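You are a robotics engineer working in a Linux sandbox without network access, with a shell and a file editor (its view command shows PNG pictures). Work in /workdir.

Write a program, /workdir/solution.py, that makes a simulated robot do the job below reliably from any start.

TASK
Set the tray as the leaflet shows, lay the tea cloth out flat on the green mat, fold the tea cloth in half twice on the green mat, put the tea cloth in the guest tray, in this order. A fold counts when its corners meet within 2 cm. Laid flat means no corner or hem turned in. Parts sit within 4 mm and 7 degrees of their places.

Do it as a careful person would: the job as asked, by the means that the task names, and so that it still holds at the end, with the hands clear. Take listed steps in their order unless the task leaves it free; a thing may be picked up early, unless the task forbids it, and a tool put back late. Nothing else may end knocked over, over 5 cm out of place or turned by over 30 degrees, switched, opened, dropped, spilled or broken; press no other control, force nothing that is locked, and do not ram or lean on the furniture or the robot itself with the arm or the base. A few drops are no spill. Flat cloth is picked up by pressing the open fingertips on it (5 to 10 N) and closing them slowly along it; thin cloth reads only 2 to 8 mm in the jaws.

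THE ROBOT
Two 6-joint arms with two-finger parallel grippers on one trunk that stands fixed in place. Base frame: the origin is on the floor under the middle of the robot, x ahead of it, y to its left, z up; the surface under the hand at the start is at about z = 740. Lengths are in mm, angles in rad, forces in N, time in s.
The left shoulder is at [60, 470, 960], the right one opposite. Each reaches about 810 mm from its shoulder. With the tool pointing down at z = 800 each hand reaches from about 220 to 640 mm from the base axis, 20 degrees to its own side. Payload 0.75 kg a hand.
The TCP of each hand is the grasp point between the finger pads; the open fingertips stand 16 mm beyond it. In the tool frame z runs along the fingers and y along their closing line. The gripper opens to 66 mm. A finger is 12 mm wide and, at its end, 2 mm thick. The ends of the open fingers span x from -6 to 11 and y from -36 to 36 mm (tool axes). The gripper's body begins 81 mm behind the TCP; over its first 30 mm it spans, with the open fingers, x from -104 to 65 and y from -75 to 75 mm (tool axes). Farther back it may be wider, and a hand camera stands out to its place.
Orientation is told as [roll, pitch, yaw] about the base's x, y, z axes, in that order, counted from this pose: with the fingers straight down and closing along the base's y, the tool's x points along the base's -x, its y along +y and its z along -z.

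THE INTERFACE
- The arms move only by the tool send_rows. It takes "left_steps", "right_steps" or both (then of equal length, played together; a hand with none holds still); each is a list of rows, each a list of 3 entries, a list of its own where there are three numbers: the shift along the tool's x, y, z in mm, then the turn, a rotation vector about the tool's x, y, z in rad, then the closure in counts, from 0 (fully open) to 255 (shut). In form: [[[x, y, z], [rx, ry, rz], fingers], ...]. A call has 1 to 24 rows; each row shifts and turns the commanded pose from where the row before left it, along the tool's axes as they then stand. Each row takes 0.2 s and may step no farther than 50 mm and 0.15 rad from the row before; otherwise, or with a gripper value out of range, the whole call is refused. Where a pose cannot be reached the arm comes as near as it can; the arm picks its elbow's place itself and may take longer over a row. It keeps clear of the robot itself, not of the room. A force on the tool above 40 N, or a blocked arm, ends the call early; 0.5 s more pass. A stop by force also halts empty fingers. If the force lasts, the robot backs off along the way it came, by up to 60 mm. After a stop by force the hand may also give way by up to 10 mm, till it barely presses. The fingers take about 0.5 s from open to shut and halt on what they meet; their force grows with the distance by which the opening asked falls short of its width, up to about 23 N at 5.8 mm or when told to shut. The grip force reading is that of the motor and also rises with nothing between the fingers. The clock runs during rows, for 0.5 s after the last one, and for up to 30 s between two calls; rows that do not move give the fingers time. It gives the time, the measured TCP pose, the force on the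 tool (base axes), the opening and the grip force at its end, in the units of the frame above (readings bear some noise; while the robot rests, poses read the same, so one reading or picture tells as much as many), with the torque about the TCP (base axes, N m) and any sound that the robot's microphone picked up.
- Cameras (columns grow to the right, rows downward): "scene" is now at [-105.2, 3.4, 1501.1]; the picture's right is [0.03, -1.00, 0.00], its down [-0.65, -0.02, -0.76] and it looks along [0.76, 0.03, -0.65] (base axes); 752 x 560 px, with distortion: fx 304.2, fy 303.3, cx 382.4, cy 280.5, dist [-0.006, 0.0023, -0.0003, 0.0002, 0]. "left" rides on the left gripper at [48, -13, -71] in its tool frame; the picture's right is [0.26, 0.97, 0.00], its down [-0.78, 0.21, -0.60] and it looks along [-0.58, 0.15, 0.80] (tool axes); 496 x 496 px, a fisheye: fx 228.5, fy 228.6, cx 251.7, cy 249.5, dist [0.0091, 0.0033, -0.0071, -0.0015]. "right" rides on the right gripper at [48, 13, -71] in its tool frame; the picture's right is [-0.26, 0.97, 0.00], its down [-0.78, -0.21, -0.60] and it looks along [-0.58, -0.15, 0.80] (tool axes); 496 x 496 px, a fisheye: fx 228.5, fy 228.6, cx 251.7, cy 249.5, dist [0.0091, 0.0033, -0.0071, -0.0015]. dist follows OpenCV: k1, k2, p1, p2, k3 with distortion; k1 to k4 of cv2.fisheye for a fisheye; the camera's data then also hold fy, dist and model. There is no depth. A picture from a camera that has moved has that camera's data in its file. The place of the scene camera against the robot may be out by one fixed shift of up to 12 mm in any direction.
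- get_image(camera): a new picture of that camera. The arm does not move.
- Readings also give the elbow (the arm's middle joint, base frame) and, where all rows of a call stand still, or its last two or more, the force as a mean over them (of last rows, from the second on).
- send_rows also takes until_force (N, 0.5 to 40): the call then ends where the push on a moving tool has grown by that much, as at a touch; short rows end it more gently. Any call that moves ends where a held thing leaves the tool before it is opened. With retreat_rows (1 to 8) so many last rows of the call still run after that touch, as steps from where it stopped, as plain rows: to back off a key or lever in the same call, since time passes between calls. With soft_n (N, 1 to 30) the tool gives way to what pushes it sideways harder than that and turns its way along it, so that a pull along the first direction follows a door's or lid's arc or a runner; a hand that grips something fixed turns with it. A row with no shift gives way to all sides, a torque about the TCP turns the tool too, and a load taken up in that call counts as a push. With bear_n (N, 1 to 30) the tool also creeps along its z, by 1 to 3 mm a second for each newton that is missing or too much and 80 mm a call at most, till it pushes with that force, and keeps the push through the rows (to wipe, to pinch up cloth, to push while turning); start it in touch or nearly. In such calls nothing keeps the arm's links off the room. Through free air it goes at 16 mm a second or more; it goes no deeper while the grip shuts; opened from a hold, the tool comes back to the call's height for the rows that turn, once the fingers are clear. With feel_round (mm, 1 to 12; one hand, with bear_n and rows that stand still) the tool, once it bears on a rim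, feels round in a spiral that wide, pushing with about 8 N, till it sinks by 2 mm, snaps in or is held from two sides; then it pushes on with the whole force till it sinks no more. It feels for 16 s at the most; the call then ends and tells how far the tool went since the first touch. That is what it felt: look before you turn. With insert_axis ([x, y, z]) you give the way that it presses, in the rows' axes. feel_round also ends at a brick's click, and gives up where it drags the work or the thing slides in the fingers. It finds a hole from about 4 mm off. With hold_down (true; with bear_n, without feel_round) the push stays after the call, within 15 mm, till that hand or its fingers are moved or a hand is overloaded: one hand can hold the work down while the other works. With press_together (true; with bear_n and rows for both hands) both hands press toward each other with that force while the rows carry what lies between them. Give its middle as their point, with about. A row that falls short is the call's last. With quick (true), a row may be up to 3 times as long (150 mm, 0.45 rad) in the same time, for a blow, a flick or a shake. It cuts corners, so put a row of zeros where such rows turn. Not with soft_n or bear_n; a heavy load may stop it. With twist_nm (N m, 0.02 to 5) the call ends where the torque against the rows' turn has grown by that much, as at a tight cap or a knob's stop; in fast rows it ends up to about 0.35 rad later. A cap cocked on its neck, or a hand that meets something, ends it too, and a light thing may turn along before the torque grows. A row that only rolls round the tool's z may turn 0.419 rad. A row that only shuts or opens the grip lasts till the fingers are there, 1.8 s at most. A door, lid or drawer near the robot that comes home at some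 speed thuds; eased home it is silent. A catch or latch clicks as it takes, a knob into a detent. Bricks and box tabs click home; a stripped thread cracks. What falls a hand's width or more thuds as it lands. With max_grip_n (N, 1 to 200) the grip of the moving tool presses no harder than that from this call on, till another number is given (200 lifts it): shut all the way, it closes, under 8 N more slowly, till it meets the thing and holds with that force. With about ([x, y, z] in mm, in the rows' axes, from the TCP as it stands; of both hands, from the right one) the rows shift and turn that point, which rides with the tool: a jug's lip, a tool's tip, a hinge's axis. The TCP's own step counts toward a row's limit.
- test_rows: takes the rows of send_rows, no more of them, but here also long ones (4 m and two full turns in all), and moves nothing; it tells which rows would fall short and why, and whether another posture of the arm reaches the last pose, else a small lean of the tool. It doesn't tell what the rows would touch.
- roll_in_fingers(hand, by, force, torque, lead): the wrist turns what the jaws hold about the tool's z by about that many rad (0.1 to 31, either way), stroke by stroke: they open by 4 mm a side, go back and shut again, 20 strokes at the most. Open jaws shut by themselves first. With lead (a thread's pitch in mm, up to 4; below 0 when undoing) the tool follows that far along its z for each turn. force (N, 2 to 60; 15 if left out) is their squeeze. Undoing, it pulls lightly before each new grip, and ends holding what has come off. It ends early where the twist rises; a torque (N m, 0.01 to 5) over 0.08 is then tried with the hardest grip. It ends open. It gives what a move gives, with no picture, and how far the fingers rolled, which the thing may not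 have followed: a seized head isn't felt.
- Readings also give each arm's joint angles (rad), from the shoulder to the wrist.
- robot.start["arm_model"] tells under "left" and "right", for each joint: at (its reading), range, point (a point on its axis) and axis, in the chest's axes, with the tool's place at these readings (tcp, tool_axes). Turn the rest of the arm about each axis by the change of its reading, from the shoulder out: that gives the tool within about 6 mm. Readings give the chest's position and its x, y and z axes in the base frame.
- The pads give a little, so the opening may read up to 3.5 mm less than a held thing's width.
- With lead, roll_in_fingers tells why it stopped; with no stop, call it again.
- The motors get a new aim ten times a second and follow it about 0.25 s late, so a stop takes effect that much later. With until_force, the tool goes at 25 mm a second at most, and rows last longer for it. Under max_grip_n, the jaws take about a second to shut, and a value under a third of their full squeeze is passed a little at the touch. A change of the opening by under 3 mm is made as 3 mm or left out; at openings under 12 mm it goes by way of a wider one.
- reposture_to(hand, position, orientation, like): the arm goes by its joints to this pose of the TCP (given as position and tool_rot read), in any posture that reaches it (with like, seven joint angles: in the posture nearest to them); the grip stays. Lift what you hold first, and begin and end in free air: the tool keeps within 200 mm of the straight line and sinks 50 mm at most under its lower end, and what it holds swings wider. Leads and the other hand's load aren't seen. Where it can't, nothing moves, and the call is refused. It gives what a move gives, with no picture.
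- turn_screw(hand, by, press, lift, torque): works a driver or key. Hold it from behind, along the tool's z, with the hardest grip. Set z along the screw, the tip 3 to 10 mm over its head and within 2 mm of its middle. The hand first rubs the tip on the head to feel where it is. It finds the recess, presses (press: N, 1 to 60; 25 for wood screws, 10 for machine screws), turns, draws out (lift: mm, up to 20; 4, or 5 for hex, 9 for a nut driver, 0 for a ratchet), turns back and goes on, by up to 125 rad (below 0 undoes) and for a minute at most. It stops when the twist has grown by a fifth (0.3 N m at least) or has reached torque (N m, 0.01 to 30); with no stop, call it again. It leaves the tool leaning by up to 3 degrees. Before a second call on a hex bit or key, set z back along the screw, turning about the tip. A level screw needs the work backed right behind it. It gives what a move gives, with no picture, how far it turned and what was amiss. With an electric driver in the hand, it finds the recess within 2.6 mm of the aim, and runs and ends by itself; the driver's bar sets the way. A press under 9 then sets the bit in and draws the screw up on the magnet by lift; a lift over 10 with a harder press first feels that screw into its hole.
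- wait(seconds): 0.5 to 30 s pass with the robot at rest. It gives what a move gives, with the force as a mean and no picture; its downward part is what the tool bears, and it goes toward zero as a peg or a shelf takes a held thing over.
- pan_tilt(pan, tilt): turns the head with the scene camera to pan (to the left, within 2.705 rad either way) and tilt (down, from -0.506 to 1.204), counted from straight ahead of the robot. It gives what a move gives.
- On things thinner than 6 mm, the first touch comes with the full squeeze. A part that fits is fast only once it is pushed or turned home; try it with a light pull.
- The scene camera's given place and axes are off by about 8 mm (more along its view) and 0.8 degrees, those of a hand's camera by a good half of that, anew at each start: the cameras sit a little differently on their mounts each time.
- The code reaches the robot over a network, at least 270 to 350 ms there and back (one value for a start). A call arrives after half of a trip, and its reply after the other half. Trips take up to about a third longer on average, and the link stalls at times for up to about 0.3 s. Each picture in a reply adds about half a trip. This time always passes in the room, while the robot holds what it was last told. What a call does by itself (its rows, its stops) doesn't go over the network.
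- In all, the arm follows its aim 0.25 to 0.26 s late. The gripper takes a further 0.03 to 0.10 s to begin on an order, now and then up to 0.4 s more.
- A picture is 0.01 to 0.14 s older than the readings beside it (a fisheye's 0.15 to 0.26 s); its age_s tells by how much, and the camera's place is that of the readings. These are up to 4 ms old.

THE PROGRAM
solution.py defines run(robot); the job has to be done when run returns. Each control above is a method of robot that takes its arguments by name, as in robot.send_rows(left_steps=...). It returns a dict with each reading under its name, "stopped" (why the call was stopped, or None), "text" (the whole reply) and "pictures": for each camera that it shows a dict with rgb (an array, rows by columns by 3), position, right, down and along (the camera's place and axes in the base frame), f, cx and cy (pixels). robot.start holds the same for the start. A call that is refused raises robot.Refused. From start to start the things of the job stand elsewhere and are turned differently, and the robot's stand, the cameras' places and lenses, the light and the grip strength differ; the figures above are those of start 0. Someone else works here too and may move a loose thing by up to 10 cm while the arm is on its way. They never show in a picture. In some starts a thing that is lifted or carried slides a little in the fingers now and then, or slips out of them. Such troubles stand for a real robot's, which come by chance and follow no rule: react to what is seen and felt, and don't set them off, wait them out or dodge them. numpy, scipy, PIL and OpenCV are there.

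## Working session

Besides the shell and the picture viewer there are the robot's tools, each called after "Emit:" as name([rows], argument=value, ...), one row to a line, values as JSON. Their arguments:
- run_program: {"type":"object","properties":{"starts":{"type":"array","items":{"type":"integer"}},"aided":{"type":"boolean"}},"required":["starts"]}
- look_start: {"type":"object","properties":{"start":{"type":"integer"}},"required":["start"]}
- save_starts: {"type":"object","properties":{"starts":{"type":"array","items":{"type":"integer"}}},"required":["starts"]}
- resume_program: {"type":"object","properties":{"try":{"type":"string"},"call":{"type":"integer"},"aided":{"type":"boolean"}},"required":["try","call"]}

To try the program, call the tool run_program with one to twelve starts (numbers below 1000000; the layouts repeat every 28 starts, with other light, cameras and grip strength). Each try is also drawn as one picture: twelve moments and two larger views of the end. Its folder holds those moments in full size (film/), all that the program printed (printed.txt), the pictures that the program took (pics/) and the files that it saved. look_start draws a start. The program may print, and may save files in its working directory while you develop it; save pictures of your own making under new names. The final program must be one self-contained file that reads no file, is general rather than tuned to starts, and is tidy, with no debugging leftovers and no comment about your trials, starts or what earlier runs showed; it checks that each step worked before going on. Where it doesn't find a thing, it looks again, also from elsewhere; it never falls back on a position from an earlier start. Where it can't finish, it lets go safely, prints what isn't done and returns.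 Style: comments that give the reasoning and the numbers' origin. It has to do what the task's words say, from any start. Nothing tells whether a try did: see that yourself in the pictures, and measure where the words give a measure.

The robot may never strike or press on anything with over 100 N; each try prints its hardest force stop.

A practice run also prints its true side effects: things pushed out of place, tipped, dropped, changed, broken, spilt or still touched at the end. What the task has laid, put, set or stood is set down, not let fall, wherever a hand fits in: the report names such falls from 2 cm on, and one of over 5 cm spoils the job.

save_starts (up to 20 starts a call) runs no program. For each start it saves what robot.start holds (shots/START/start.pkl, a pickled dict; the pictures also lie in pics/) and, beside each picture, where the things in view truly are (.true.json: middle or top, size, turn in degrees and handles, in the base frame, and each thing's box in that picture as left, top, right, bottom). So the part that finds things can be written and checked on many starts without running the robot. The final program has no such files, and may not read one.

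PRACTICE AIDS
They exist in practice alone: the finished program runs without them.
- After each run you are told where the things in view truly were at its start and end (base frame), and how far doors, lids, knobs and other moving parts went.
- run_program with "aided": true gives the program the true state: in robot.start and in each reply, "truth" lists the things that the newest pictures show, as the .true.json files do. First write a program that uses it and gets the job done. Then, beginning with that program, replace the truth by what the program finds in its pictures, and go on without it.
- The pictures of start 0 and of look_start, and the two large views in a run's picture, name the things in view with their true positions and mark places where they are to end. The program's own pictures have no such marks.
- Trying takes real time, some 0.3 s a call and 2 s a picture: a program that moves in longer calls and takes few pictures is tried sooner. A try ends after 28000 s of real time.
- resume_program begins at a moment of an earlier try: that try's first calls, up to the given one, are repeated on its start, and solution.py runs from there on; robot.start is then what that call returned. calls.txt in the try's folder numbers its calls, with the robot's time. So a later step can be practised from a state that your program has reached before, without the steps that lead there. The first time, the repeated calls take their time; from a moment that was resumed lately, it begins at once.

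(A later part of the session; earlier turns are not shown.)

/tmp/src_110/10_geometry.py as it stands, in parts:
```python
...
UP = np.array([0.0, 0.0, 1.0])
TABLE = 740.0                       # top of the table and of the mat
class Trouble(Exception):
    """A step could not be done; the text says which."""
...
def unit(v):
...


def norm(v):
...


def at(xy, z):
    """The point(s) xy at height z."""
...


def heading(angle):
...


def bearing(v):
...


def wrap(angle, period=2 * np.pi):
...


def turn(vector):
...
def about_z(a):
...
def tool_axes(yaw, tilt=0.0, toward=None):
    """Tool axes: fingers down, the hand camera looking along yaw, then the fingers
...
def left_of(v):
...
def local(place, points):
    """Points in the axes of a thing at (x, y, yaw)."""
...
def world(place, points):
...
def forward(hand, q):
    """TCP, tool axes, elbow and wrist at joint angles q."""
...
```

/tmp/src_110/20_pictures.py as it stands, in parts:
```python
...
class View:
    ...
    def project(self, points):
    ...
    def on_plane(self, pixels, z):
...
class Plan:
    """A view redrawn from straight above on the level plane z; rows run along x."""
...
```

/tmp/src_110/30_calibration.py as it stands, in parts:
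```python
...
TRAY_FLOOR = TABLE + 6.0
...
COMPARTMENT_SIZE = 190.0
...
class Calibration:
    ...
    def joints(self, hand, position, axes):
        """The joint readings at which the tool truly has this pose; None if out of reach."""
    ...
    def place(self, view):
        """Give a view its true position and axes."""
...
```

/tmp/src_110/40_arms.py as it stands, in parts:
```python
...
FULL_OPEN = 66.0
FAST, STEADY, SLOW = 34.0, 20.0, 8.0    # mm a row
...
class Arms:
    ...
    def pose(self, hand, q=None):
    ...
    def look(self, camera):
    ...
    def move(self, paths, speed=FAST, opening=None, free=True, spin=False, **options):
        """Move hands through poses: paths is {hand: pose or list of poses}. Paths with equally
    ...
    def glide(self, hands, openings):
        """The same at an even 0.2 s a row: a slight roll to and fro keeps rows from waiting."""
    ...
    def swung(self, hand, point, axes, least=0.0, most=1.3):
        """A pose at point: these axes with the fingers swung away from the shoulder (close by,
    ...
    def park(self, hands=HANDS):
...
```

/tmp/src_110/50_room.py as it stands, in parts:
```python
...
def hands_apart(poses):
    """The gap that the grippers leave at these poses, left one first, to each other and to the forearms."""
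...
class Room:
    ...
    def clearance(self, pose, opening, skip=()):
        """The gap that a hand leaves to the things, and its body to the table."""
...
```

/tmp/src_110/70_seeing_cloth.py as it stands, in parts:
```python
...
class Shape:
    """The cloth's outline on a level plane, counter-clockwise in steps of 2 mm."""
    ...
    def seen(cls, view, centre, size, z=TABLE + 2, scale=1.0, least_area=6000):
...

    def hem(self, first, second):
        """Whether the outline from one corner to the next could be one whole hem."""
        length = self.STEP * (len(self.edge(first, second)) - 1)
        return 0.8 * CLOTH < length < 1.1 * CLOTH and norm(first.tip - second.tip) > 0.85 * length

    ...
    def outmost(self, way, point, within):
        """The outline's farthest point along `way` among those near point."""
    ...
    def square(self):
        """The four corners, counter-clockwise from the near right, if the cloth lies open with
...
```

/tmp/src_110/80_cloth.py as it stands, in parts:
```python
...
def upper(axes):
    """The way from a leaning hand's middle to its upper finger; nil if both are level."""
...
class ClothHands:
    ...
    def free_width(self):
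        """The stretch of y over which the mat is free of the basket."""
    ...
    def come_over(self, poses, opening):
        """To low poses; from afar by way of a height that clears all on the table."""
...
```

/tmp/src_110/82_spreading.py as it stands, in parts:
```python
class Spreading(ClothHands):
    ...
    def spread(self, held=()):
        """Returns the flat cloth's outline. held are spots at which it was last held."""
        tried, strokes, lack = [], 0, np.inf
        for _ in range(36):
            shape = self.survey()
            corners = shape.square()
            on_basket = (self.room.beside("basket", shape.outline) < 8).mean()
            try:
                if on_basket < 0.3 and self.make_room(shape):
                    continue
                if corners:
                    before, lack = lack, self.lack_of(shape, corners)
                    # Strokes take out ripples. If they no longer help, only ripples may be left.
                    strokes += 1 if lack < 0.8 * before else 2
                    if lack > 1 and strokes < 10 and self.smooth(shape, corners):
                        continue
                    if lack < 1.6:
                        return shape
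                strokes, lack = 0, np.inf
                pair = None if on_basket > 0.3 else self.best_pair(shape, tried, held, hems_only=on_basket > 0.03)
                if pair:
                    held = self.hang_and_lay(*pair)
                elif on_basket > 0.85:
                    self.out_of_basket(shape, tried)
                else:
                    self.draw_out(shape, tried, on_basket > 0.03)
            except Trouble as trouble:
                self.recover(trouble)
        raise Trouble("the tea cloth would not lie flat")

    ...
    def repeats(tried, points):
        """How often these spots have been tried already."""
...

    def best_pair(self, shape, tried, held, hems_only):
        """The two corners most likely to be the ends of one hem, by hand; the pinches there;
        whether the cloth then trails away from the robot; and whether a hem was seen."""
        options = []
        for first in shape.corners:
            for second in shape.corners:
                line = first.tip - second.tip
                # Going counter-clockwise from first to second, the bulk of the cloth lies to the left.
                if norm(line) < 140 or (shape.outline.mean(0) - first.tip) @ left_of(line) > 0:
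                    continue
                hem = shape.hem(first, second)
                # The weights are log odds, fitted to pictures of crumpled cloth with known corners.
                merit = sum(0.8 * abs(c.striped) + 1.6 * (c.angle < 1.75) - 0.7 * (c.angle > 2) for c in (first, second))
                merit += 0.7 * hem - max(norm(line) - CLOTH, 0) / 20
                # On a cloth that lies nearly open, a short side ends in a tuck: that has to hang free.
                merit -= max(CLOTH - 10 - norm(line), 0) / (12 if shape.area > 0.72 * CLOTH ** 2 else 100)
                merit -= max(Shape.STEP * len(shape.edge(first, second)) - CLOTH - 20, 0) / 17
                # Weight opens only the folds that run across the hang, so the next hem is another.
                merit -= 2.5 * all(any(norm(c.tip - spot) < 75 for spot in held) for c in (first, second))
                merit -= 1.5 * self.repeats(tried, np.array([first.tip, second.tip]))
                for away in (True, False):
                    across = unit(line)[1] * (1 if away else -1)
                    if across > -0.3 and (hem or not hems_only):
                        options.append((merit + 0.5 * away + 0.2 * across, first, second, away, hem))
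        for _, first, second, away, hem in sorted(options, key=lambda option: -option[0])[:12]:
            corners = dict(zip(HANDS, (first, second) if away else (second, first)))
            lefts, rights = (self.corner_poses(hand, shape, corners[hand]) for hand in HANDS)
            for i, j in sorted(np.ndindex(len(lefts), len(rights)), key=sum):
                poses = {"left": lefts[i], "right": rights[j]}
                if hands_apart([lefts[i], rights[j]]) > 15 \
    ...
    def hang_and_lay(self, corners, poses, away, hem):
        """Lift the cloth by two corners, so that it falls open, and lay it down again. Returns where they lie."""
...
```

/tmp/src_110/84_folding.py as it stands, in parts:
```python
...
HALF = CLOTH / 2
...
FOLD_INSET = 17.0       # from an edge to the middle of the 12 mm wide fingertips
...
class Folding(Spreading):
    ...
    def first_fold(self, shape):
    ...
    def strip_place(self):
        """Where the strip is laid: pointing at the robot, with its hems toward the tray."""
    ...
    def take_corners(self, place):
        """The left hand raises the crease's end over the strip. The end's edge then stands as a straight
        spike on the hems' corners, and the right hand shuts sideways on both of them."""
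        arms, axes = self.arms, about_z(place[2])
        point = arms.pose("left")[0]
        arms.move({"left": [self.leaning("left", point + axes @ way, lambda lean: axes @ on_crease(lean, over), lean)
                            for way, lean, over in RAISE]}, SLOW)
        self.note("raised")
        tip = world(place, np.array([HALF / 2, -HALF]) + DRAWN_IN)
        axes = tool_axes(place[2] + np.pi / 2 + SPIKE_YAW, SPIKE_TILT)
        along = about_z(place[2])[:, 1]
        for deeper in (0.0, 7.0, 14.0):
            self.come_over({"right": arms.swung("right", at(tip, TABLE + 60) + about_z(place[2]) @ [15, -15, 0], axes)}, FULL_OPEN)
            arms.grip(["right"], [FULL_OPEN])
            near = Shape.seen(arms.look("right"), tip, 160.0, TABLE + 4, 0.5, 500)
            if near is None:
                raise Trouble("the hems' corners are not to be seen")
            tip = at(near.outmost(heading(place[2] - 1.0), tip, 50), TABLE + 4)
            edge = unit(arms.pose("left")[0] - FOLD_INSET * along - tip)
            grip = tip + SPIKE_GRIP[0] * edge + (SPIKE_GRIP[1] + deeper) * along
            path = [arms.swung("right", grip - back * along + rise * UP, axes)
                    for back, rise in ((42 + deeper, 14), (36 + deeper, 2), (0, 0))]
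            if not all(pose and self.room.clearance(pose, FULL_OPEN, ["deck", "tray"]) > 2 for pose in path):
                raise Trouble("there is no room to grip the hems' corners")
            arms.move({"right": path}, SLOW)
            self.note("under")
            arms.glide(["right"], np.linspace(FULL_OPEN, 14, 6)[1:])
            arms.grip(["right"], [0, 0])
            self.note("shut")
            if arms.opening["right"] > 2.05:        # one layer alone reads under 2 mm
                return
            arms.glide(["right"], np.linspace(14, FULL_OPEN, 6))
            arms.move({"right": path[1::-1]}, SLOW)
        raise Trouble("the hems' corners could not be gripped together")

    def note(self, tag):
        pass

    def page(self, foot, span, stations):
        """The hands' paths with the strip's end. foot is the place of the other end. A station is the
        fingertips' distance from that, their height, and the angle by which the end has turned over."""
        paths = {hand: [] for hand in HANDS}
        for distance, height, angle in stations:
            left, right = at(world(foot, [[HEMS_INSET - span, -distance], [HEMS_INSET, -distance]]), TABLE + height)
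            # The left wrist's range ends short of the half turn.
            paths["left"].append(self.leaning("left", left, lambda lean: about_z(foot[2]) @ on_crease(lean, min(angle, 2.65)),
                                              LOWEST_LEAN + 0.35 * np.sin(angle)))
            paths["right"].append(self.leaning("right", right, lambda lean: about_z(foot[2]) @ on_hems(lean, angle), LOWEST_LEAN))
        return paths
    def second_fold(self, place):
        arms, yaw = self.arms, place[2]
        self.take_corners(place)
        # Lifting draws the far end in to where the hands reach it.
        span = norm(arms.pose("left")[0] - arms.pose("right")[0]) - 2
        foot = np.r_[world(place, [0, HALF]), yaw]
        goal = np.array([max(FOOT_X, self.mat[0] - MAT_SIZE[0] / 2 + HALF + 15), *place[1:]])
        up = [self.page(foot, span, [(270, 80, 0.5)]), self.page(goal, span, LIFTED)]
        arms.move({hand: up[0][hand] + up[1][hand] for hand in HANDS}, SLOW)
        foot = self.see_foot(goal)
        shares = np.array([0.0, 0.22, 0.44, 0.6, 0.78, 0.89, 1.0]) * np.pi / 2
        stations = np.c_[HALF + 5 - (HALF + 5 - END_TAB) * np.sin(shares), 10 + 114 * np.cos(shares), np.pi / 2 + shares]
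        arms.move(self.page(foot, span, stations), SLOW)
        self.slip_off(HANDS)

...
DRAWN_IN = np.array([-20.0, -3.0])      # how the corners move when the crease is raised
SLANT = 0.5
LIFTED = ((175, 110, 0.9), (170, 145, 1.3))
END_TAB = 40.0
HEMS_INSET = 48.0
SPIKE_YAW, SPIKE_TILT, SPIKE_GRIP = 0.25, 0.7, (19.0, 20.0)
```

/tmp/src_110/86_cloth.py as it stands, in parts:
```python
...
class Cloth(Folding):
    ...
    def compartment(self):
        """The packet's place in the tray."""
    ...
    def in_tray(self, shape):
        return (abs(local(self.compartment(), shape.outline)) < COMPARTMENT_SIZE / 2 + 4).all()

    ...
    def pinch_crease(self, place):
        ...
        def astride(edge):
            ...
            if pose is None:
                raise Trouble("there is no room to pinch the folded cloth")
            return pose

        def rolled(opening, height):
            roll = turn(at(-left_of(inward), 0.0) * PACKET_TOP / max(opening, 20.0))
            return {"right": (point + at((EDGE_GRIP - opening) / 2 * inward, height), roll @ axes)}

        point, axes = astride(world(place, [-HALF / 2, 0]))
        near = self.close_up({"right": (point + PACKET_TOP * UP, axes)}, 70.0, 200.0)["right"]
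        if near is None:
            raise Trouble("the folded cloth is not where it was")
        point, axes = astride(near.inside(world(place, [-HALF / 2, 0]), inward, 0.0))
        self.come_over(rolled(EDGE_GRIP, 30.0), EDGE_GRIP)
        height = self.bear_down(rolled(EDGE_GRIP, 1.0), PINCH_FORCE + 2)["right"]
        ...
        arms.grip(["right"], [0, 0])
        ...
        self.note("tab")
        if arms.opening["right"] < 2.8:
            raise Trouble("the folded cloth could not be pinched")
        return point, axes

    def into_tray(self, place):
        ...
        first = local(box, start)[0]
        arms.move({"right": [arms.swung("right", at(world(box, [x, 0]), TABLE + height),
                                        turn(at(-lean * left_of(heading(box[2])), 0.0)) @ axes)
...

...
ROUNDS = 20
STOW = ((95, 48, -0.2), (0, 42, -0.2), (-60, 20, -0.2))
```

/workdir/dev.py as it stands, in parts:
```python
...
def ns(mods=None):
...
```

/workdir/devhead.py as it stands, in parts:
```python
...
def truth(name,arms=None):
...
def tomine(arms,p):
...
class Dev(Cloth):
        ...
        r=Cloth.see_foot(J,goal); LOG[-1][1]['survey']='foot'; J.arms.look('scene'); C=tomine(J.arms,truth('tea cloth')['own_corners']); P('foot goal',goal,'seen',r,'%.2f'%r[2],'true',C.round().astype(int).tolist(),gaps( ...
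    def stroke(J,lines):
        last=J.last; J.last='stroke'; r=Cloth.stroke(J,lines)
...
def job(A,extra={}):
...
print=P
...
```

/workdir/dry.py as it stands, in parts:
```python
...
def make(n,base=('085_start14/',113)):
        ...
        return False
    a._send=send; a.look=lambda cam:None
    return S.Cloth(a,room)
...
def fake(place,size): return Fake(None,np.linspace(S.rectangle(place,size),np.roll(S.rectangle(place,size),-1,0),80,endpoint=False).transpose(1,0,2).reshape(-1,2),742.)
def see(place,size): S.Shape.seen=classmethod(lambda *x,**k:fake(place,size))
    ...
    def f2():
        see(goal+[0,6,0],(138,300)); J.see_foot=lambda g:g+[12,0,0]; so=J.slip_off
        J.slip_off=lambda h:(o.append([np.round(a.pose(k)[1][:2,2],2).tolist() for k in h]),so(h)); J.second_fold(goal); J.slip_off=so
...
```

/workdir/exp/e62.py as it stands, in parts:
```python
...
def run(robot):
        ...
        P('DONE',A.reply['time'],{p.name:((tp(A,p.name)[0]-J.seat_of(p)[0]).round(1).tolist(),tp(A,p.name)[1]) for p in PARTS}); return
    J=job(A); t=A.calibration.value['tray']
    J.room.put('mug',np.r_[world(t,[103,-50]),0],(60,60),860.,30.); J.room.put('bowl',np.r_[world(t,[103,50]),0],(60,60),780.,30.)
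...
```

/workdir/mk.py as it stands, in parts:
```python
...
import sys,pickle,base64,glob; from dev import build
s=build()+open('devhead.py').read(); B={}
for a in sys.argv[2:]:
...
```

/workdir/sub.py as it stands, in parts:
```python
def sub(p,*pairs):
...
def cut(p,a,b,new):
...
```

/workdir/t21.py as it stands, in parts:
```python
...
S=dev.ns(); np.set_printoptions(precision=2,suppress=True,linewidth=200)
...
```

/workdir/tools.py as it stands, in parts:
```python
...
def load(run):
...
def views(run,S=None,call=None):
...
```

```bash
cd /workdir && cat > t58.py <<'E'
from tools import *
import sys,re
np.set_printoptions(precision=2,suppress=True,linewidth=200)
def stripes(S,shape):
    plan=S.Plan(shape.view,shape.place[:2],420.,shape.z,2.0)
    red=np.log(plan.image[...,0]+5)
    g=np.stack(np.gradient(red),-1)
    m=np.zeros(red.shape,np.uint8); cv2.fillPoly(m,[np.int32((shape.outline-plan.origin)[:,::-1]/plan.scale)],1)
    m=cv2.erode(m,np.ones((13,13)))>0
    g=g[m]; z=((g[:,0]+1j*g[:,1])**2).sum()
    return S.wrap(np.angle(z)/2+np.pi/2,np.pi),abs(z)/(g**2).sum()
for d in sorted(glob.glob('runs/110_start*')):
    run=d[5:]+'/'; V,c,S=views(run); L=load(run); o=[]
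    for i,v in V.items():
        tag=L[i][1].get('survey')
        if v.name=='scene' and tag in('in','out_of','draw_o','hang_a','stroke','recove','room'):
            s=S.Shape.seen(v,c.value['mat'][:2],(560,1300))
            if s is None: continue
            a,coh=stripes(S,s); C=np.array(v.truth['tea cloth']['own_corners'])[:,:2]
            o.append('%d %s A%.2f %s st%+.0f c%.2f true01 %+.0f'%(i,tag,s.area/9e4,'SQ' if s.square() else '--',np.degrees(a),coh,np.degrees(S.wrap(S.bearing(C[1]-C[0]),np.pi))))
    print(run); print('  '+'\n  '.join(o))
E
python3 t58.py
```

```text
110_start57/
  30 in A0.28 -- st+20 c0.22 true01 -84
  47 out_of A0.59 -- st+55 c0.57 true01 -39
  81 hang_a A0.65 -- st-11 c0.67 true01 +87
  106 hang_a A0.94 SQ st-88 c0.87 true01 +1
  113 stroke A0.97 SQ st-87 c0.91 true01 +3
110_start58/
  30 in A0.28 -- st+15 c0.22 true01 -85
  47 out_of A0.48 -- st+45 c0.32 true01 -54
  70 draw_o A0.69 -- st+55 c0.81 true01 -23
  75 room A0.70 -- st+57 c0.81 true01 -23
  98 hang_a A0.89 SQ st-1 c0.80 true01 -89
  106 stroke A0.94 SQ st+1 c0.89 true01 -89
  114 stroke A0.96 SQ st+0 c0.95 true01 -90
110_start60/
  30 in A0.29 -- st+11 c0.22 true01 +86
  46 out_of A0.65 -- st+54 c0.75 true01 -25
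  68 hang_a A0.86 SQ st-2 c0.80 true01 -86
  75 stroke A0.96 SQ st-1 c0.93 true01 -90
110_start64/
  30 in A0.28 -- st+29 c0.22 true01 -73
  47 out_of A0.49 -- st+56 c0.37 true01 -43
  63 draw_o A0.59 -- st+57 c0.54 true01 -38
  68 room A0.61 -- st+58 c0.55 true01 -38
  92 hang_a A0.77 -- st-4 c0.70 true01 -86
  115 hang_a A0.92 SQ st+89 c0.84 true01 -3
  121 stroke A0.98 SQ st-90 c0.95 true01 -1
110_start65/
  30 in A0.28 -- st+19 c0.23 true01 -84
  45 out_of A0.56 -- st+60 c0.60 true01 -27
  73 hang_a A0.69 -- st-12 c0.77 true01 +87
  99 hang_a A0.93 SQ st-87 c0.88 true01 -2
  108 stroke A0.96 SQ st-90 c0.92 true01 +3
110_start70/
  30 in A0.28 -- st+23 c0.24 true01 -85
  46 out_of A0.55 -- st+55 c0.57 true01 -44
  68 hang_a A0.78 SQ st-6 c0.68 true01 +89
  79 stroke A0.82 -- st-12 c0.86 true01 +83
  104 hang_a A0.89 SQ st+85 c0.86 true01 -10
  110 stroke A0.91 -- st+83 c0.89 true01 -12
  135 hang_a A0.90 SQ st-2 c0.79 true01 +88
  145 stroke A0.93 SQ st+0 c0.88 true01 -90
  152 stroke A0.95 SQ st-1 c0.90 true01 -89
110_start72/
  30 in A0.28 -- st+13 c0.24 true01 -86
  50 out_of A0.57 -- st+50 c0.55 true01 -43
  55 room A0.58 -- st+49 c0.57 true01 -44
  78 hang_a A0.80 SQ st-1 c0.71 true01 -88
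  87 stroke A0.82 SQ st-4 c0.87 true01 -86
  93 stroke A0.89 SQ st-2 c0.92 true01 -90
  99 stroke A0.88 SQ st-4 c0.89 true01 -90
  106 stroke A0.86 SQ st-6 c0.80 true01 -90
  115 stroke A0.87 SQ st-7 c0.88 true01 -89
  145 hang_a A0.93 SQ st-90 c0.86 true01 -2
  153 stroke A0.98 SQ st-86 c0.94 true01 +3
110_start73/
  30 in A0.29 -- st-2 c0.19 true01 +80
  46 out_of A0.67 -- st+53 c0.76 true01 -25
  70 hang_a A0.88 SQ st+2 c0.82 true01 -86
  76 stroke A0.92 SQ st-0 c0.89 true01 -84
  84 stroke A0.96 SQ st+3 c0.95 true01 -87
110_start74/
  30 in A0.28 -- st+31 c0.28 true01 -70
  45 out_of A0.64 -- st+47 c0.74 true01 -39
  70 hang_a A0.77 SQ st-1 c0.77 true01 -88
  78 stroke A0.85 SQ st+2 c0.88 true01 -76
  84 stroke A0.88 -- st+4 c0.95 true01 -84
  111 hang_a A0.92 SQ st+89 c0.90 true01 -1
  121 stroke A0.95 SQ st-89 c0.94 true01 +1
  128 stroke A0.96 SQ st-88 c0.95 true01 +1
110_start77/
  30 in A0.28 -- st+12 c0.23 true01 +88
  47 out_of A0.56 -- st+58 c0.54 true01 -35
  72 hang_a A0.86 SQ st-0 c0.84 true01 -89
  79 stroke A0.94 SQ st+0 c0.94 true01 -87
  87 stroke A0.96 SQ st+0 c0.96 true01 -90
110_start78/
  30 in A0.29 -- st+13 c0.24 true01 -85
  47 out_of A0.49 -- st+38 c0.55 true01 -62
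  70 hang_a A0.71 -- st-3 c0.74 true01 +82
  92 hang_a A0.87 SQ st-2 c0.74 true01 -89
  102 stroke A0.87 SQ st+3 c0.90 true01 +89
  109 stroke A0.93 SQ st+0 c0.90 true01 -89
  115 stroke A0.91 -- st+2 c0.90 true01 +90
  138 hang_a A0.90 SQ st+0 c0.80 true01 +90
  146 stroke A0.93 SQ st+0 c0.93 true01 +87
  155 stroke A0.96 SQ st-1 c0.93 true01 +89
110_start82/
  30 in A0.28 -- st+17 c0.24 true01 -88
  52 out_of A0.52 -- st+59 c0.41 true01 -43
  72 hang_a A0.76 SQ st+2 c0.78 true01 -85
  80 stroke A0.81 SQ st-1 c0.88 true01 -79
  86 stroke A0.85 SQ st-0 c0.89 true01 -81
  93 stroke A0.90 SQ st-1 c0.93 true01 -90
  100 stroke A0.92 SQ st-2 c0.90 true01 -87
  110 stroke A0.95 SQ st-0 c0.92 true01 -89
  116 stroke A0.93 SQ st-1 c0.91 true01 -87
  125 stroke A0.93 SQ st+1 c0.93 true01 -87
  151 hang_a A0.95 SQ st+87 c0.91 true01 -2
  158 stroke A0.97 SQ st+89 c0.95 true01 -2
```

```bash
cd /workdir && cat > t59.py <<'E'
from dry import *
s=np.array([0.0,0.22,0.44,0.6,0.78,0.89,1.0])*np.pi/2
for n in (1,9,2,15,7,23):
  J=make(n); a=J.arms; p=J.strip_place(); print(n,J.mat[:2],p)
  for inset,dy in ((48,0),(61,0),(61,13)):
   for Rr in (np.array([116,114,111,108,110,116,123]),):
    S.SLANT=.15; S.HEMS_INSET=inset; foot=np.array([max(450,J.mat[0]-25)+10,p[1]-5+dy,-1.55])
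    st=np.r_[[(270,80,.5),(187,110,.9),(182,145,1.3)],np.c_[145-Rr*np.sin(s),10+(Rr-10)*np.cos(s),np.pi/2+s]]
    o=[]
    for k,x in enumerate(st):
      f=foot+[160,0,0] if k==0 else foot
      try:
        P=J.page(f,106,[x]); l,r=P['left'][0],P['right'][0]; o.append('%d/%.2f/%.2f'%(S.hands_apart([l,r]),np.arccos(-l[1][2,2]),np.arccos(-r[1][2,2])))
      except S.Trouble as t: o.append('NO-'+str(t)[4:9])
    print('  ',inset,dy,*o)
E
python3 t59.py 2>&1 | grep -v "left'"; grep -h "tips" runs/110_start{57,65,74,82,72}/out.txt | grep -E "raised|shut|down" | cut -c1-220
```

```text
1 [465. -70.] [ 475.   -100.     -1.57]
   48 0 34/0.90/0.34 39/1.00/0.19 47/1.07/0.15 53/1.08/0.15 45/1.06/0.15 39/1.00/0.20 35/0.94/0.28 29/0.85/0.44 24/0.79/0.57 38/0.73/0.60
   61 0 34/0.90/0.34 39/1.00/0.19 47/1.07/0.15 53/1.08/0.15 45/1.06/0.15 39/1.00/0.20 35/0.94/0.28 29/0.85/0.44 24/0.79/0.57 37/0.75/0.62
   61 13 34/0.90/0.34 39/1.00/0.19 47/1.07/0.15 53/1.08/0.15 45/1.06/0.15 39/1.00/0.20 35/0.94/0.28 29/0.85/0.44 24/0.79/0.57 38/0.73/0.60
9 [465.  30.] [475.   -88.    -1.57]
   48 0 34/0.90/0.34 39/1.00/0.19 47/1.07/0.15 53/1.08/0.15 45/1.06/0.15 39/1.00/0.20 35/0.94/0.28 29/0.85/0.44 24/0.79/0.57 41/0.73/0.59
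   61 0 34/0.90/0.34 39/1.00/0.19 47/1.07/0.15 53/1.08/0.15 45/1.06/0.15 39/1.00/0.20 35/0.94/0.28 29/0.85/0.44 24/0.79/0.57 38/0.73/0.60
   61 13 34/0.90/0.34 39/1.00/0.19 47/1.07/0.15 53/1.08/0.15 45/1.06/0.15 39/1.00/0.20 35/0.94/0.28 29/0.85/0.44 24/0.79/0.57 41/0.73/0.59
2 [415.  80.] [455.   -60.    -1.57]
   48 0 34/0.90/0.34 39/1.00/0.19 47/1.07/0.15 53/1.08/0.15 45/1.06/0.15 39/1.00/0.20 35/0.94/0.28 29/0.85/0.44 33/0.79/0.52 40/0.73/0.53
   61 0 34/0.90/0.34 39/1.00/0.19 47/1.07/0.15 53/1.08/0.15 45/1.06/0.15 39/1.00/0.20 35/0.94/0.28 29/0.85/0.44 27/0.79/0.55 43/0.73/0.59
   61 13 34/0.90/0.34 39/1.00/0.19 47/1.07/0.15 53/1.08/0.15 45/1.06/0.15 39/1.00/0.20 35/0.94/0.28 29/0.85/0.44 33/0.79/0.52 40/0.73/0.53
15 [ 415. -120.] [ 455.   -100.     -1.57]
   48 0 34/0.90/0.34 39/1.00/0.19 47/1.07/0.15 53/1.08/0.15 45/1.06/0.15 39/1.00/0.20 35/0.94/0.28 29/0.85/0.44 24/0.79/0.57 38/0.73/0.60
   61 0 34/0.90/0.34 39/1.00/0.19 47/1.07/0.15 53/1.08/0.15 45/1.06/0.15 39/1.00/0.20 35/0.94/0.28 29/0.85/0.44 24/0.79/0.57 37/0.75/0.62
   61 13 34/0.90/0.34 39/1.00/0.19 47/1.07/0.15 53/1.08/0.15 45/1.06/0.15 39/1.00/0.20 35/0.94/0.28 29/0.85/0.44 24/0.79/0.57 38/0.73/0.60
7 [515. -70.] [ 475.   -100.     -1.57]
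   48 0 34/0.90/0.34 39/1.00/0.19 47/1.07/0.15 53/1.08/0.15 45/1.06/0.15 39/1.00/0.20 35/0.94/0.28 29/0.85/0.44 35/0.79/0.50 50/0.75/0.53
   61 0 34/0.90/0.34 39/1.00/0.19 47/1.07/0.15 53/1.08/0.15 45/1.06/0.15 39/1.00/0.20 35/0.94/0.28 29/0.85/0.44 36/0.81/0.50 48/0.78/0.53
   61 13 34/0.90/0.34 39/1.00/0.19 47/1.07/0.15 53/1.08/0.15 45/1.06/0.15 39/1.00/0.20 35/0.94/0.28 29/0.85/0.44 37/0.79/0.48 50/0.75/0.53
23 [ 415. -170.] [ 455.   -130.     -1.57]
   48 0 34/0.90/0.34 39/1.00/0.19 47/1.07/0.15 53/1.08/0.15 45/1.06/0.15 39/1.00/0.20 35/0.94/0.28 26/0.79/0.44 3/0.42/0.57 22/0.44/0.65
   61 0 34/0.90/0.34 39/1.00/0.19 47/1.07/0.15 53/1.08/0.15 45/1.06/0.15 39/1.00/0.20 35/0.94/0.28 28/0.82/0.44 8/0.47/0.57 27/0.50/0.67
   61 13 34/0.90/0.34 39/1.00/0.19 47/1.07/0.15 53/1.08/0.15 45/1.06/0.15 39/1.00/0.20 35/0.94/0.28 26/0.79/0.44 3/0.42/0.57 22/0.44/0.65
[141] raised tips [[370, -92, 845], [289, -639, 984]] w [2.2, 32.2] C [[637, -166, 749], [637, -164, 743], [337, -174, 742], [340, -168, 748]] [2, 7, 297, 300] 855.00
[149] shut tips [[372, -94, 852], [359, -153, 760]] w [2.2, 2.4] C [[637, -166, 749], [636, -165, 743], [343, -160, 741], [345, -159, 749]] [1, 2, 292, 293] 862.00
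[160] down tips [[428, -56, 754], [424, -160, 752]] w [2.4, 2.4] C [[461, -189, 753], [459, -189, 744], [411, -183, 748], [418, -177, 750]] [2, 10, 46, 49] 767.00
[138] raised tips [[369, -84, 848], [289, -641, 987]] w [2.0, 32.2] C [[635, -153, 748], [627, -151, 741], [330, -160, 741], [339, -161, 754]] [8, 9, 296, 297] 858.00
[146] shut tips [[371, -85, 854], [352, -145, 757]] w [2.0, 2.3] C [[632, -153, 748], [625, -151, 741], [335, -149, 743], [344, -147, 751]] [7, 9, 288, 290] 864.00
[157] down tips [[413, -29, 754], [420, -139, 752]] w [2.3, 2.3] C [[465, -160, 749], [457, -157, 741], [419, -163, 758], [419, -152, 753]] [8, 11, 47, 38] 783.00
[163] raised tips [[369, -81, 846], [289, -640, 987]] w [2.0, 32.3] C [[636, -149, 748], [634, -149, 747], [337, -167, 746], [341, -164, 749]] [2, 5, 295, 298] 854.00
[171] shut tips [[370, -82, 852], [361, -150, 759]] w [2.0, 2.4] C [[629, -151, 748], [628, -152, 746], [332, -152, 751], [342, -157, 752]] [1, 11, 287, 296] 860.00
[182] down tips [[419, -41, 753], [416, -149, 754]] w [2.6, 2.4] C [[456, -176, 749], [454, -176, 747], [422, -174, 767], [419, -167, 761]] [2, 8, 38, 32] 774.00
[196] raised tips [[369, -92, 846], [289, -639, 987]] w [2.3, 31.9] C [[638, -158, 752], [637, -154, 748], [338, -174, 742], [341, -175, 751]] [4, 3, 297, 300] 857.00
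[204] shut tips [[370, -94, 852], [360, -155, 762]] w [2.3, 2.5] C [[634, -158, 752], [632, -154, 748], [338, -151, 745], [340, -164, 752]] [4, 13, 294, 294] 863.00
[215] down tips [[417, -52, 754], [420, -154, 755]] w [2.3, 2.5] C [[462, -180, 750], [460, -178, 745], [409, -165, 770], [424, -169, 761]] [3, 16, 40, 53] 791.00
[183] raised tips [[368, -85, 848], [288, -640, 986]] w [2.2, 32.2] C [[633, -152, 741], [627, -150, 741], [328, -169, 756], [337, -168, 754]] [6, 9, 297, 300] 859.00
[191] shut tips [[370, -87, 855], [368, -156, 759]] w [2.2, 2.5] C [[626, -154, 741], [620, -151, 741], [329, -165, 767], [335, -165, 763]] [7, 6, 291, 291] 865.00
[202] down tips [[403, -47, 754], [402, -160, 754]] w [2.5, 2.2] C [[446, -189, 742], [441, -186, 742], [417, -172, 775], [418, -168, 772]] [6, 4, 35, 28] 779.00
```

```bash
cd /workdir && cat > /tmp/ed.py <<'E'
from sub import *
sub('src/70_seeing_cloth.py',('''    def hem(self, first, second):''','''    def stripes(self):
        """The way that the stripes run: across the prevailing change of red."""
        plan = Plan(self.view, self.place[:2], 420.0, self.z, 2.0)
        inside = cv2.fillPoly(np.zeros(plan.image.shape[:2], np.uint8),
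                              [np.int32((self.outline - plan.origin)[:, ::-1] / plan.scale)], 1)
        along_x, along_y = np.gradient(np.log(plan.image[..., 0] + 5))
        changes = (along_x + 1j * along_y)[cv2.erode(inside, np.ones((13, 13))) > 0]
        return left_of(heading(np.angle((changes ** 2).sum()) / 2))

    def hem(self, first, second):'''))
sub('src/82_spreading.py',('''        tried, strokes, lack = [], 0, np.inf
''','''        tried, strokes, lack, hangs = [], 0, np.inf, 0
'''),('''                if corners:
                    before''','''                # It folds true along its stripes and askew across them, so they are to run from hand to hand.
                stripes = shape.stripes()
                along = stripes if abs(stripes[0]) > 0.85 and 0 < hangs < 6 else None
                if corners and along is None:
                    before'''),
('''self.best_pair(shape, tried, held, hems_only=on_basket > 0.03)
                if pair:
                    held = self.hang_and_lay(*pair)
''','''self.best_pair(shape, tried, held, along, on_basket > 0.03)
                hangs += bool(pair or along is not None)
                if pair:
                    held = self.hang_and_lay(*pair)
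'''),
('''    def best_pair(self, shape, tried, held, hems_only):
        """The two corners most likely to be the ends of one hem, by hand; the pinches there;
''','''    def best_pair(self, shape, tried, held, along, hems_only):
        """The two corners most likely to be the ends of one hem (one that runs that way, if
        `along` is given), by hand; the pinches there;
'''),
('''                merit -= 1.5 * self.repeats(tried, np.array([first.tip, second.tip]))
''','''                merit -= 1.5 * self.repeats(tried, np.array([first.tip, second.tip]))
                merit -= 0 if along is None else 5 * (unit(line) @ left_of(along)) ** 2
'''))
cut('src/84_folding.py','''        tip = world(place, np.array([HALF / 2, -HALF]) + DRAWN_IN)''','''    def note(self, tag):''','''        tip = world(place, np.array([HALF / 2, -HALF]) + DRAWN_IN)
        along = axes[:, 1]
        # Rolled so that the lower finger can slide in under the spike, the hand need not twist it much later.
        held = tool_axes(place[2] + np.pi / 2 + SPIKE_YAW, SPIKE_TILT) @ about_z(SPIKE_ROLL)
        for deeper in (0.0, 7.0, 14.0):
            tip = self.see_spike(place, tip[:2])
            edge = unit(arms.pose("left")[0] - FOLD_INSET * along - tip)
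            grip = tip + SPIKE_GRIP[0] * edge + (SPIKE_GRIP[1] + deeper) * along
            start = grip + axes @ SPIKE_UNDER - SPIKE_OPEN / 2 * held[:, 1] if SPIKE_ROLL else grip
            path = [arms.swung("right", start - back * along + rise * UP, held)
                    for back, rise in ((42 + deeper, 14), (36 + deeper, 2), (0, 0))]
            if not all(pose and self.room.clearance(pose, SPIKE_OPEN, ["deck", "tray"]) > 2 for pose in path):
                raise Trouble("there is no room to grip the hems' corners")
            arms.move({"right": path}, SLOW, SPIKE_OPEN)
            self.note("under")
            if SPIKE_ROLL:
                arms.move({"right": (grip, path[-1][1])}, 4, (SPIKE_OPEN, 14.0))
            else:
                arms.glide(["right"], np.linspace(FULL_OPEN, 14, 6)[1:])
            arms.grip(["right"], [0, 0])
            self.note("shut")
            if arms.opening["right"] > 2.05:        # one layer alone reads under 2 mm
                return
            arms.glide(["right"], np.linspace(14, 24, 3))
            arms.move({"right": path[::-1]}, SLOW, (24.0, SPIKE_OPEN))
        raise Trouble("the hems' corners could not be gripped together")

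    def see_spike(self, place, near):
        """The spike's tip. It may hang clear of the mat, so the lines of sight from two places are crossed."""
        arms, sights = self.arms, []
        for aside in (70, 15):
            hover = at(near, TABLE + 60) + about_z(place[2]) @ [aside, -15, 0]
            self.come_over({"right": arms.swung("right", hover, tool_axes(place[2] + np.pi / 2 + 0.25, 0.7))}, FULL_OPEN)
            arms.grip(["right"], [FULL_OPEN])
            view = arms.look("right")
            shape = Shape.seen(view, near, 160.0, TABLE + 3, 0.5, 500)
            if shape is None:
                raise Trouble("the hems' corners are not to be seen")
            spot = at(shape.outmost(heading(place[2] - 1.0), near, 50), shape.z)
            sights.append((spot, (view.position - spot) / (view.position - spot)[2]))
        (first, first_way), (spot, way) = sights
        rise = (first - spot) @ (way - first_way) / norm(way - first_way) ** 2
        self.spiked = spot, rise
        return spot + np.clip(rise, 1, 30) * way

''')
sub('src/84_folding.py',('''HALF + 15), *place[1:]])''','''HALF + 15), place[1] + 18, yaw])'''),
('''        stations = np.c_[HALF + 5 - (HALF + 5 - END_TAB) * np.sin(shares), 10 + 114 * np.cos(shares), np.pi / 2 + shares]
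''','''        stations = np.c_[HALF - 5 - PAGE * np.sin(shares), 10 + (PAGE - 10) * np.cos(shares), np.pi / 2 + shares]
'''),
('SLANT = 0.5','SLANT = 0.1'),('END_TAB = 40.0','PAGE = np.array([116, 114, 111, 108, 110, 116, 123])'),('HEMS_INSET = 48.0','HEMS_INSET = 57.0'),
('SPIKE_YAW, SPIKE_TILT, SPIKE_GRIP = 0.25, 0.7, (19.0, 20.0)','''SPIKE_YAW, SPIKE_TILT, SPIKE_ROLL, SPIKE_GRIP = 0.45, 0.75, 0.9, (19.0, 20.0)
SPIKE_OPEN, SPIKE_UNDER = 56.0, np.array([-12.0, 0.0, -12.0])'''))
sub('src/86_cloth.py',('''        return (abs(local(self.compartment(), shape.outline)) < COMPARTMENT_SIZE / 2 + 4).all()''',
'''        outline = shape.view.on_plane(shape.view.project(at(shape.outline, shape.z)), TRAY_FLOOR + 8)
        return (abs(local(self.compartment(), outline)) < COMPARTMENT_SIZE / 2 + 4).all()'''),
('astride(world(place, [-HALF / 2, 0]))','astride(world(place, [-HALF / 2, EDGE_ASIDE]))'),
('near.inside(world(place, [-HALF / 2, 0])','near.inside(world(place, [-HALF / 2, EDGE_ASIDE])'),
('world(box, [x, 0]), TABLE + height','world(box, [x, EDGE_ASIDE]), TABLE + height'),
('''(0, 42, -0.2), (-60, 20, -0.2))''','''(0, 42, -0.2), (-54, 20, -0.2))
EDGE_ASIDE = 45.0'''),
('if arms.opening["right"] < 2.8:','if arms.opening["right"] < 2.0:'))
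E
python3 /tmp/ed.py; python3 - <<'E'
import dev,numpy as np
S=dev.ns(); np.set_printoptions(precision=2,suppress=True)
print(S.tool_axes(.45,.75)@S.about_z(.9)); print(S.tool_axes(.45,.75)@S.about_z(-.9))
E
```

```text
[[-0.75  0.25  0.61]
 [ 0.51  0.81  0.3 ]
 [-0.42  0.53 -0.73]]
[[-0.07 -0.79  0.61]
 [-0.9   0.31  0.3 ]
 [-0.42 -0.53 -0.73]]
```

```bash
cd /workdir && python3 - <<'E'
from sub import *
sub('src/84_folding.py',('0.45, 0.75, 0.9, (19','0.45, 0.75, -0.9, (19'),('SPIKE_OPEN, ["deck", "tray"])','SPIKE_OPEN, ["deck"])'))
sub('devhead.py',('''    def stroke(J,lines):''','''    def see_spike(J,place,near):
        r=Cloth.see_spike(J,place,near); C=tomine(J.arms,truth('tea cloth')['own_corners']); C=C[np.argsort(C[:,0])[:2]]
        P('spike seen',r,'plane',J.spiked[0],'rise %.1f'%J.spiked[1],'true-seen',*(C-r)); return r
    def stroke(J,lines):'''))
s=open('exp/e62.py').read()
s=s.replace("    J=job(A);","    variant(lay); J=job(A);")+'''
def variant(lay):
    g=globals(); v={1:'R1a',2:'P2b',4:'R2c',5:'P1a',6:'R1b',8:'R2b',9:'R2a',12:'P1b',13:'R1c',14:'P2a',16:'R2b',17:'P1c'}.get(lay,'R1a'); P('variant',v)
    if v[0]=='P': g.update(SPIKE_YAW=.25,SPIKE_TILT=.7,SPIKE_ROLL=0.,SPIKE_OPEN=66.,SLANT=0.)
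    if v[1]=='2': g['PAGE']=np.array([120,118,116,114,113,113,114])
    g['EDGE_ASIDE'],g['EDGE_GRIP'],g['EDGE_DEPTH']={'a':(50.,50.,38.),'b':(50.,40.,26.),'c':(20.,40.,26.)}[v[2]]
'''
open('exp/e63.py','w').write(s)
s=open('dry.py').read()
s=s.replace("J.see_foot=lambda g:g+[12,0,0]","J.see_foot=lambda g:g+[12,-20,0]").replace("a.look=lambda cam:None","a.look=lambda cam:type('V',(),dict(position=a.pose(cam)[0]+[-90,0,90] if cam!='scene' else None))")
open('dry.py','w').write(s)
E
(python3 dry.py '(1,2,9,15,23,7,14)' | grep -v "left'" | cut -c1-250) 2>&1; python3 dry.py '(1,2,9,14)' 'SPIKE_YAW=.25;SPIKE_TILT=.7;SPIKE_ROLL=0.;SPIKE_OPEN=66.;SLANT=0.;EDGE_GRIP=40.;EDGE_DEPTH=26.' | grep -v "left'" | cut -c1-250
```

```text
1 [465. -70.] 400 -100.0 [[[-0.0, -0.66], [-0.55, 0.17]], [[0.01, 0.0], [-0.02, -0.2]]]
2 [415.  80.] 310 -60.0 [[[-0.0, -0.66], [-0.5, 0.23]], ('the hands would touch each other', ['f2:37', 'second_fold:2336', '<lambda>:37', 'slip_off:1784', 'move:681'])]
9 [465.  30.] 394 -88.0 [[[-0.01, -0.66], [-0.51, 0.2]], ('the hands would touch each other', ['f2:37', 'second_fold:2336', '<lambda>:37', 'slip_off:1784', 'move:681'])]
15 [ 415. -120.] 400 -100.0 [[[-0.0, -0.66], [-0.55, 0.17]], [[0.01, 0.0], [-0.02, -0.2]]]
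23 [ 415. -170.] 346 -130.0 [('the hands would touch each other', ['f2:37', 'second_fold:2335', 'move:681'])]
7 [515. -70.] 400 -100.0 [[[0.03, -0.7], [-0.44, 0.24]], [[-0.02, -0.01], [-0.02, -0.2]]]
14 [465. -70.] 400 -100.0 [[[-0.0, -0.66], [-0.55, 0.17]], [[0.01, 0.0], [-0.02, -0.2]]]
1 [465. -70.] 400 -100.0 [[[-0.01, -0.66], [-0.51, 0.13]], ('the hands would touch each other', ['f2:37', 'second_fold:2336', '<lambda>:37', 'slip_off:1784', 'move:681'])]
2 [415.  80.] 310 -60.0 [("there is no room to grip the hems' corners", ['f2:37', 'second_fold:2325', 'take_corners:2275'])]
9 [465.  30.] 394 -88.0 [[[-0.01, -0.66], [-0.5, 0.15]], ('the hands would touch each other', ['f2:37', 'second_fold:2336', '<lambda>:37', 'slip_off:1784', 'move:681'])]
14 [465. -70.] 400 -100.0 [[[-0.01, -0.66], [-0.51, 0.13]], ('the hands would touch each other', ['f2:37', 'second_fold:2336', '<lambda>:37', 'slip_off:1784', 'move:681'])]
```

```bash
cd /workdir && cat > t60.py <<'E'
from dry import *
for kv in sys.argv[2:]: exec(kv,S.__dict__)
for n in eval(sys.argv[1]):
    J=make(n); a=J.arms; p=J.strip_place(); foot=np.array([max(450,J.mat[0]-25)+10,p[1]-3,-1.57])
    s=np.array([0.0,0.22,0.44,0.6,0.78,0.89,1.0])*np.pi/2; st=np.c_[145-S.PAGE*np.sin(s),10+(S.PAGE-10)*np.cos(s),np.pi/2+s]
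    P=J.page(foot,106,st); print(n,foot,[int(S.hands_apart(x)) for x in zip(P['left'],P['right'])])
    poses={h:P[h][-1] for h in S.HANDS}
    for h in S.HANDS: print('  ',h,poses[h][0].round(),poses[h][1][:,2].round(2),'y',poses[h][1][:,1].round(2),'wrist',S.forward(h,a.joints(h,poses[h]))[3].round(),a.joints(h,poses[h]).round(2))
    poses = {hand: (point + 7 * S.upper(axes), axes) for hand, (point, axes) in poses.items()}
    paths = {hand: [a.swung(hand, point + rise * S.UP - back * S.unit(S.at(axes[:, 2], 0.0)),S.turn(righted * S.unit(np.cross(S.UP, axes[:, 2]))) @ axes) for back, rise, righted in ((20, 16, 0.12), (33, 48, 0.25), (36, 95, 0.3))] for hand, (point, axes) in poses.items()}
    print('   off',[int(S.hands_apart(x)) for x in zip(paths['left'],paths['right'])])
E
python3 t60.py '(1,9,2,23)' | grep -v "left'"
```

```text
1 [ 460.   -103.     -1.57] [45, 37, 32, 29, 24, 19, 31]
   left [438. -54. 750.] [ 0.   -0.67 -0.75] y [-0.47 -0.66  0.59] wrist [436.  90. 910.] [-0.79  0.99  1.16 -0.9   0.63 -2.79]
   right [ 438. -160.  750.] [-0.55  0.16 -0.82] y [-0.83  0.    0.56] wrist [ 560. -192.  927.] [ 0.51  1.1   0.86  0.43  1.63 -1.06]
   off [43, 15, 18]
9 [460.   -91.    -1.57] [45, 37, 32, 29, 24, 19, 34]
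   left [438. -42. 750.] [ 0.   -0.67 -0.75] y [-0.47 -0.66  0.59] wrist [436. 102. 910.] [-0.77  0.96  1.22 -0.94  0.63 -2.74]
   right [ 438. -148.  750.] [-0.54  0.17 -0.83] y [-0.84 -0.01  0.54] wrist [ 556. -184.  929.] [ 0.52  1.1   0.85  0.45  1.6  -1.06]
   off [44, 51, 19]
2 [460.   -63.    -1.57] [45, 37, 32, 29, 24, 26, 42]
   left [438. -14. 750.] [ 0.   -0.67 -0.75] y [-0.47 -0.66  0.59] wrist [436. 130. 911.] [-0.73  0.91  1.34 -1.01  0.61 -2.62]
   right [ 438. -120.  750.] [-0.49  0.23 -0.84] y [-0.87 -0.05  0.49] wrist [ 545. -168.  933.] [ 0.56  1.09  0.86  0.48  1.52 -1.08]
   off [48, 56, 12]
23 [ 460.   -133.     -1.57] [45, 37, 32, 29, 20, 4, 19]
   left [438. -84. 750.] [ 0.13 -0.43 -0.89] y [-0.51 -0.8   0.32] wrist [409.  10. 942.] [-0.92  1.1   0.81 -0.22  0.8   2.84]
   right [ 438. -190.  750.] [-0.59  0.12 -0.8 ] y [-0.8   0.03  0.6 ] wrist [ 567. -215.  923.] [ 0.47  1.09  0.9   0.4   1.67 -1.07]
   off [26, 26, 27]
```

```bash
cd /workdir && cat > t61.py <<'E'
import dry
from dry import *
ha=S.hands_apart; log=[]
def h(p):
    r=ha(p); log.append((r,p)); return r
S.hands_apart=h
for n in eval(sys.argv[1]):
    J=make(n); a=J.arms; goal=J.strip_place(); low,high=J.free_width(); a.closure=dict.fromkeys(S.HANDS,0); a.park()
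    flat=np.r_[J.mat[0],(low+high)/2,0]; see(flat,(300,300)); J.see_tips=lambda v,e,w:e; J.first_fold(fake(flat,(300,300)))
    see(goal+[0,6,0],(138,300)); J.see_foot=lambda g:g+[12,-20,0]
    try: J.second_fold(goal)
    except S.Trouble as t: print(t)
    for r,p in log[-26:]: print(int(r),*[(x[0].round(),x[1][:,2].round(2),x[1][:,1].round(2),a.joints(k,x).round(1)[3:]) for k,x in zip(S.HANDS,p)])
E
python3 t61.py '(9,)' | grep -v "left'" | sed 's/array//g'
```

```text
Traceback (most recent call last):
  File "/workdir/t61.py", line 9, in <module>
    flat=np.r_[J.mat[0],(low+high)/2,0]; see(flat,(300,300)); J.see_tips=lambda v,e,w:e; J.first_fold(fake(flat,(300,300)))
                                                                                         ~~~~~~~~~~~~^^^^^^^^^^^^^^^^^^^^^^
  File "sol", line 2206, in first_fold
  File "sol", line 2178, in pinch_fold_line
  File "sol", line 1733, in pinch
  File "sol", line 716, in grip
  File "/workdir/dry.py", line 21, in send
    a.aim[h],a.closure[h]=s[-1]; q=a.aim[h]; a.q[h]=q+S.sag(h,q); a.opening[h]=(4. if f is tray else 2.3) if a.closure[h]==255 else 66*(1-a.closure[h]/255); a.force[h]=np.array([0,0,8.])
                                                                                      ^
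NameError: name 'f' is not defined
```

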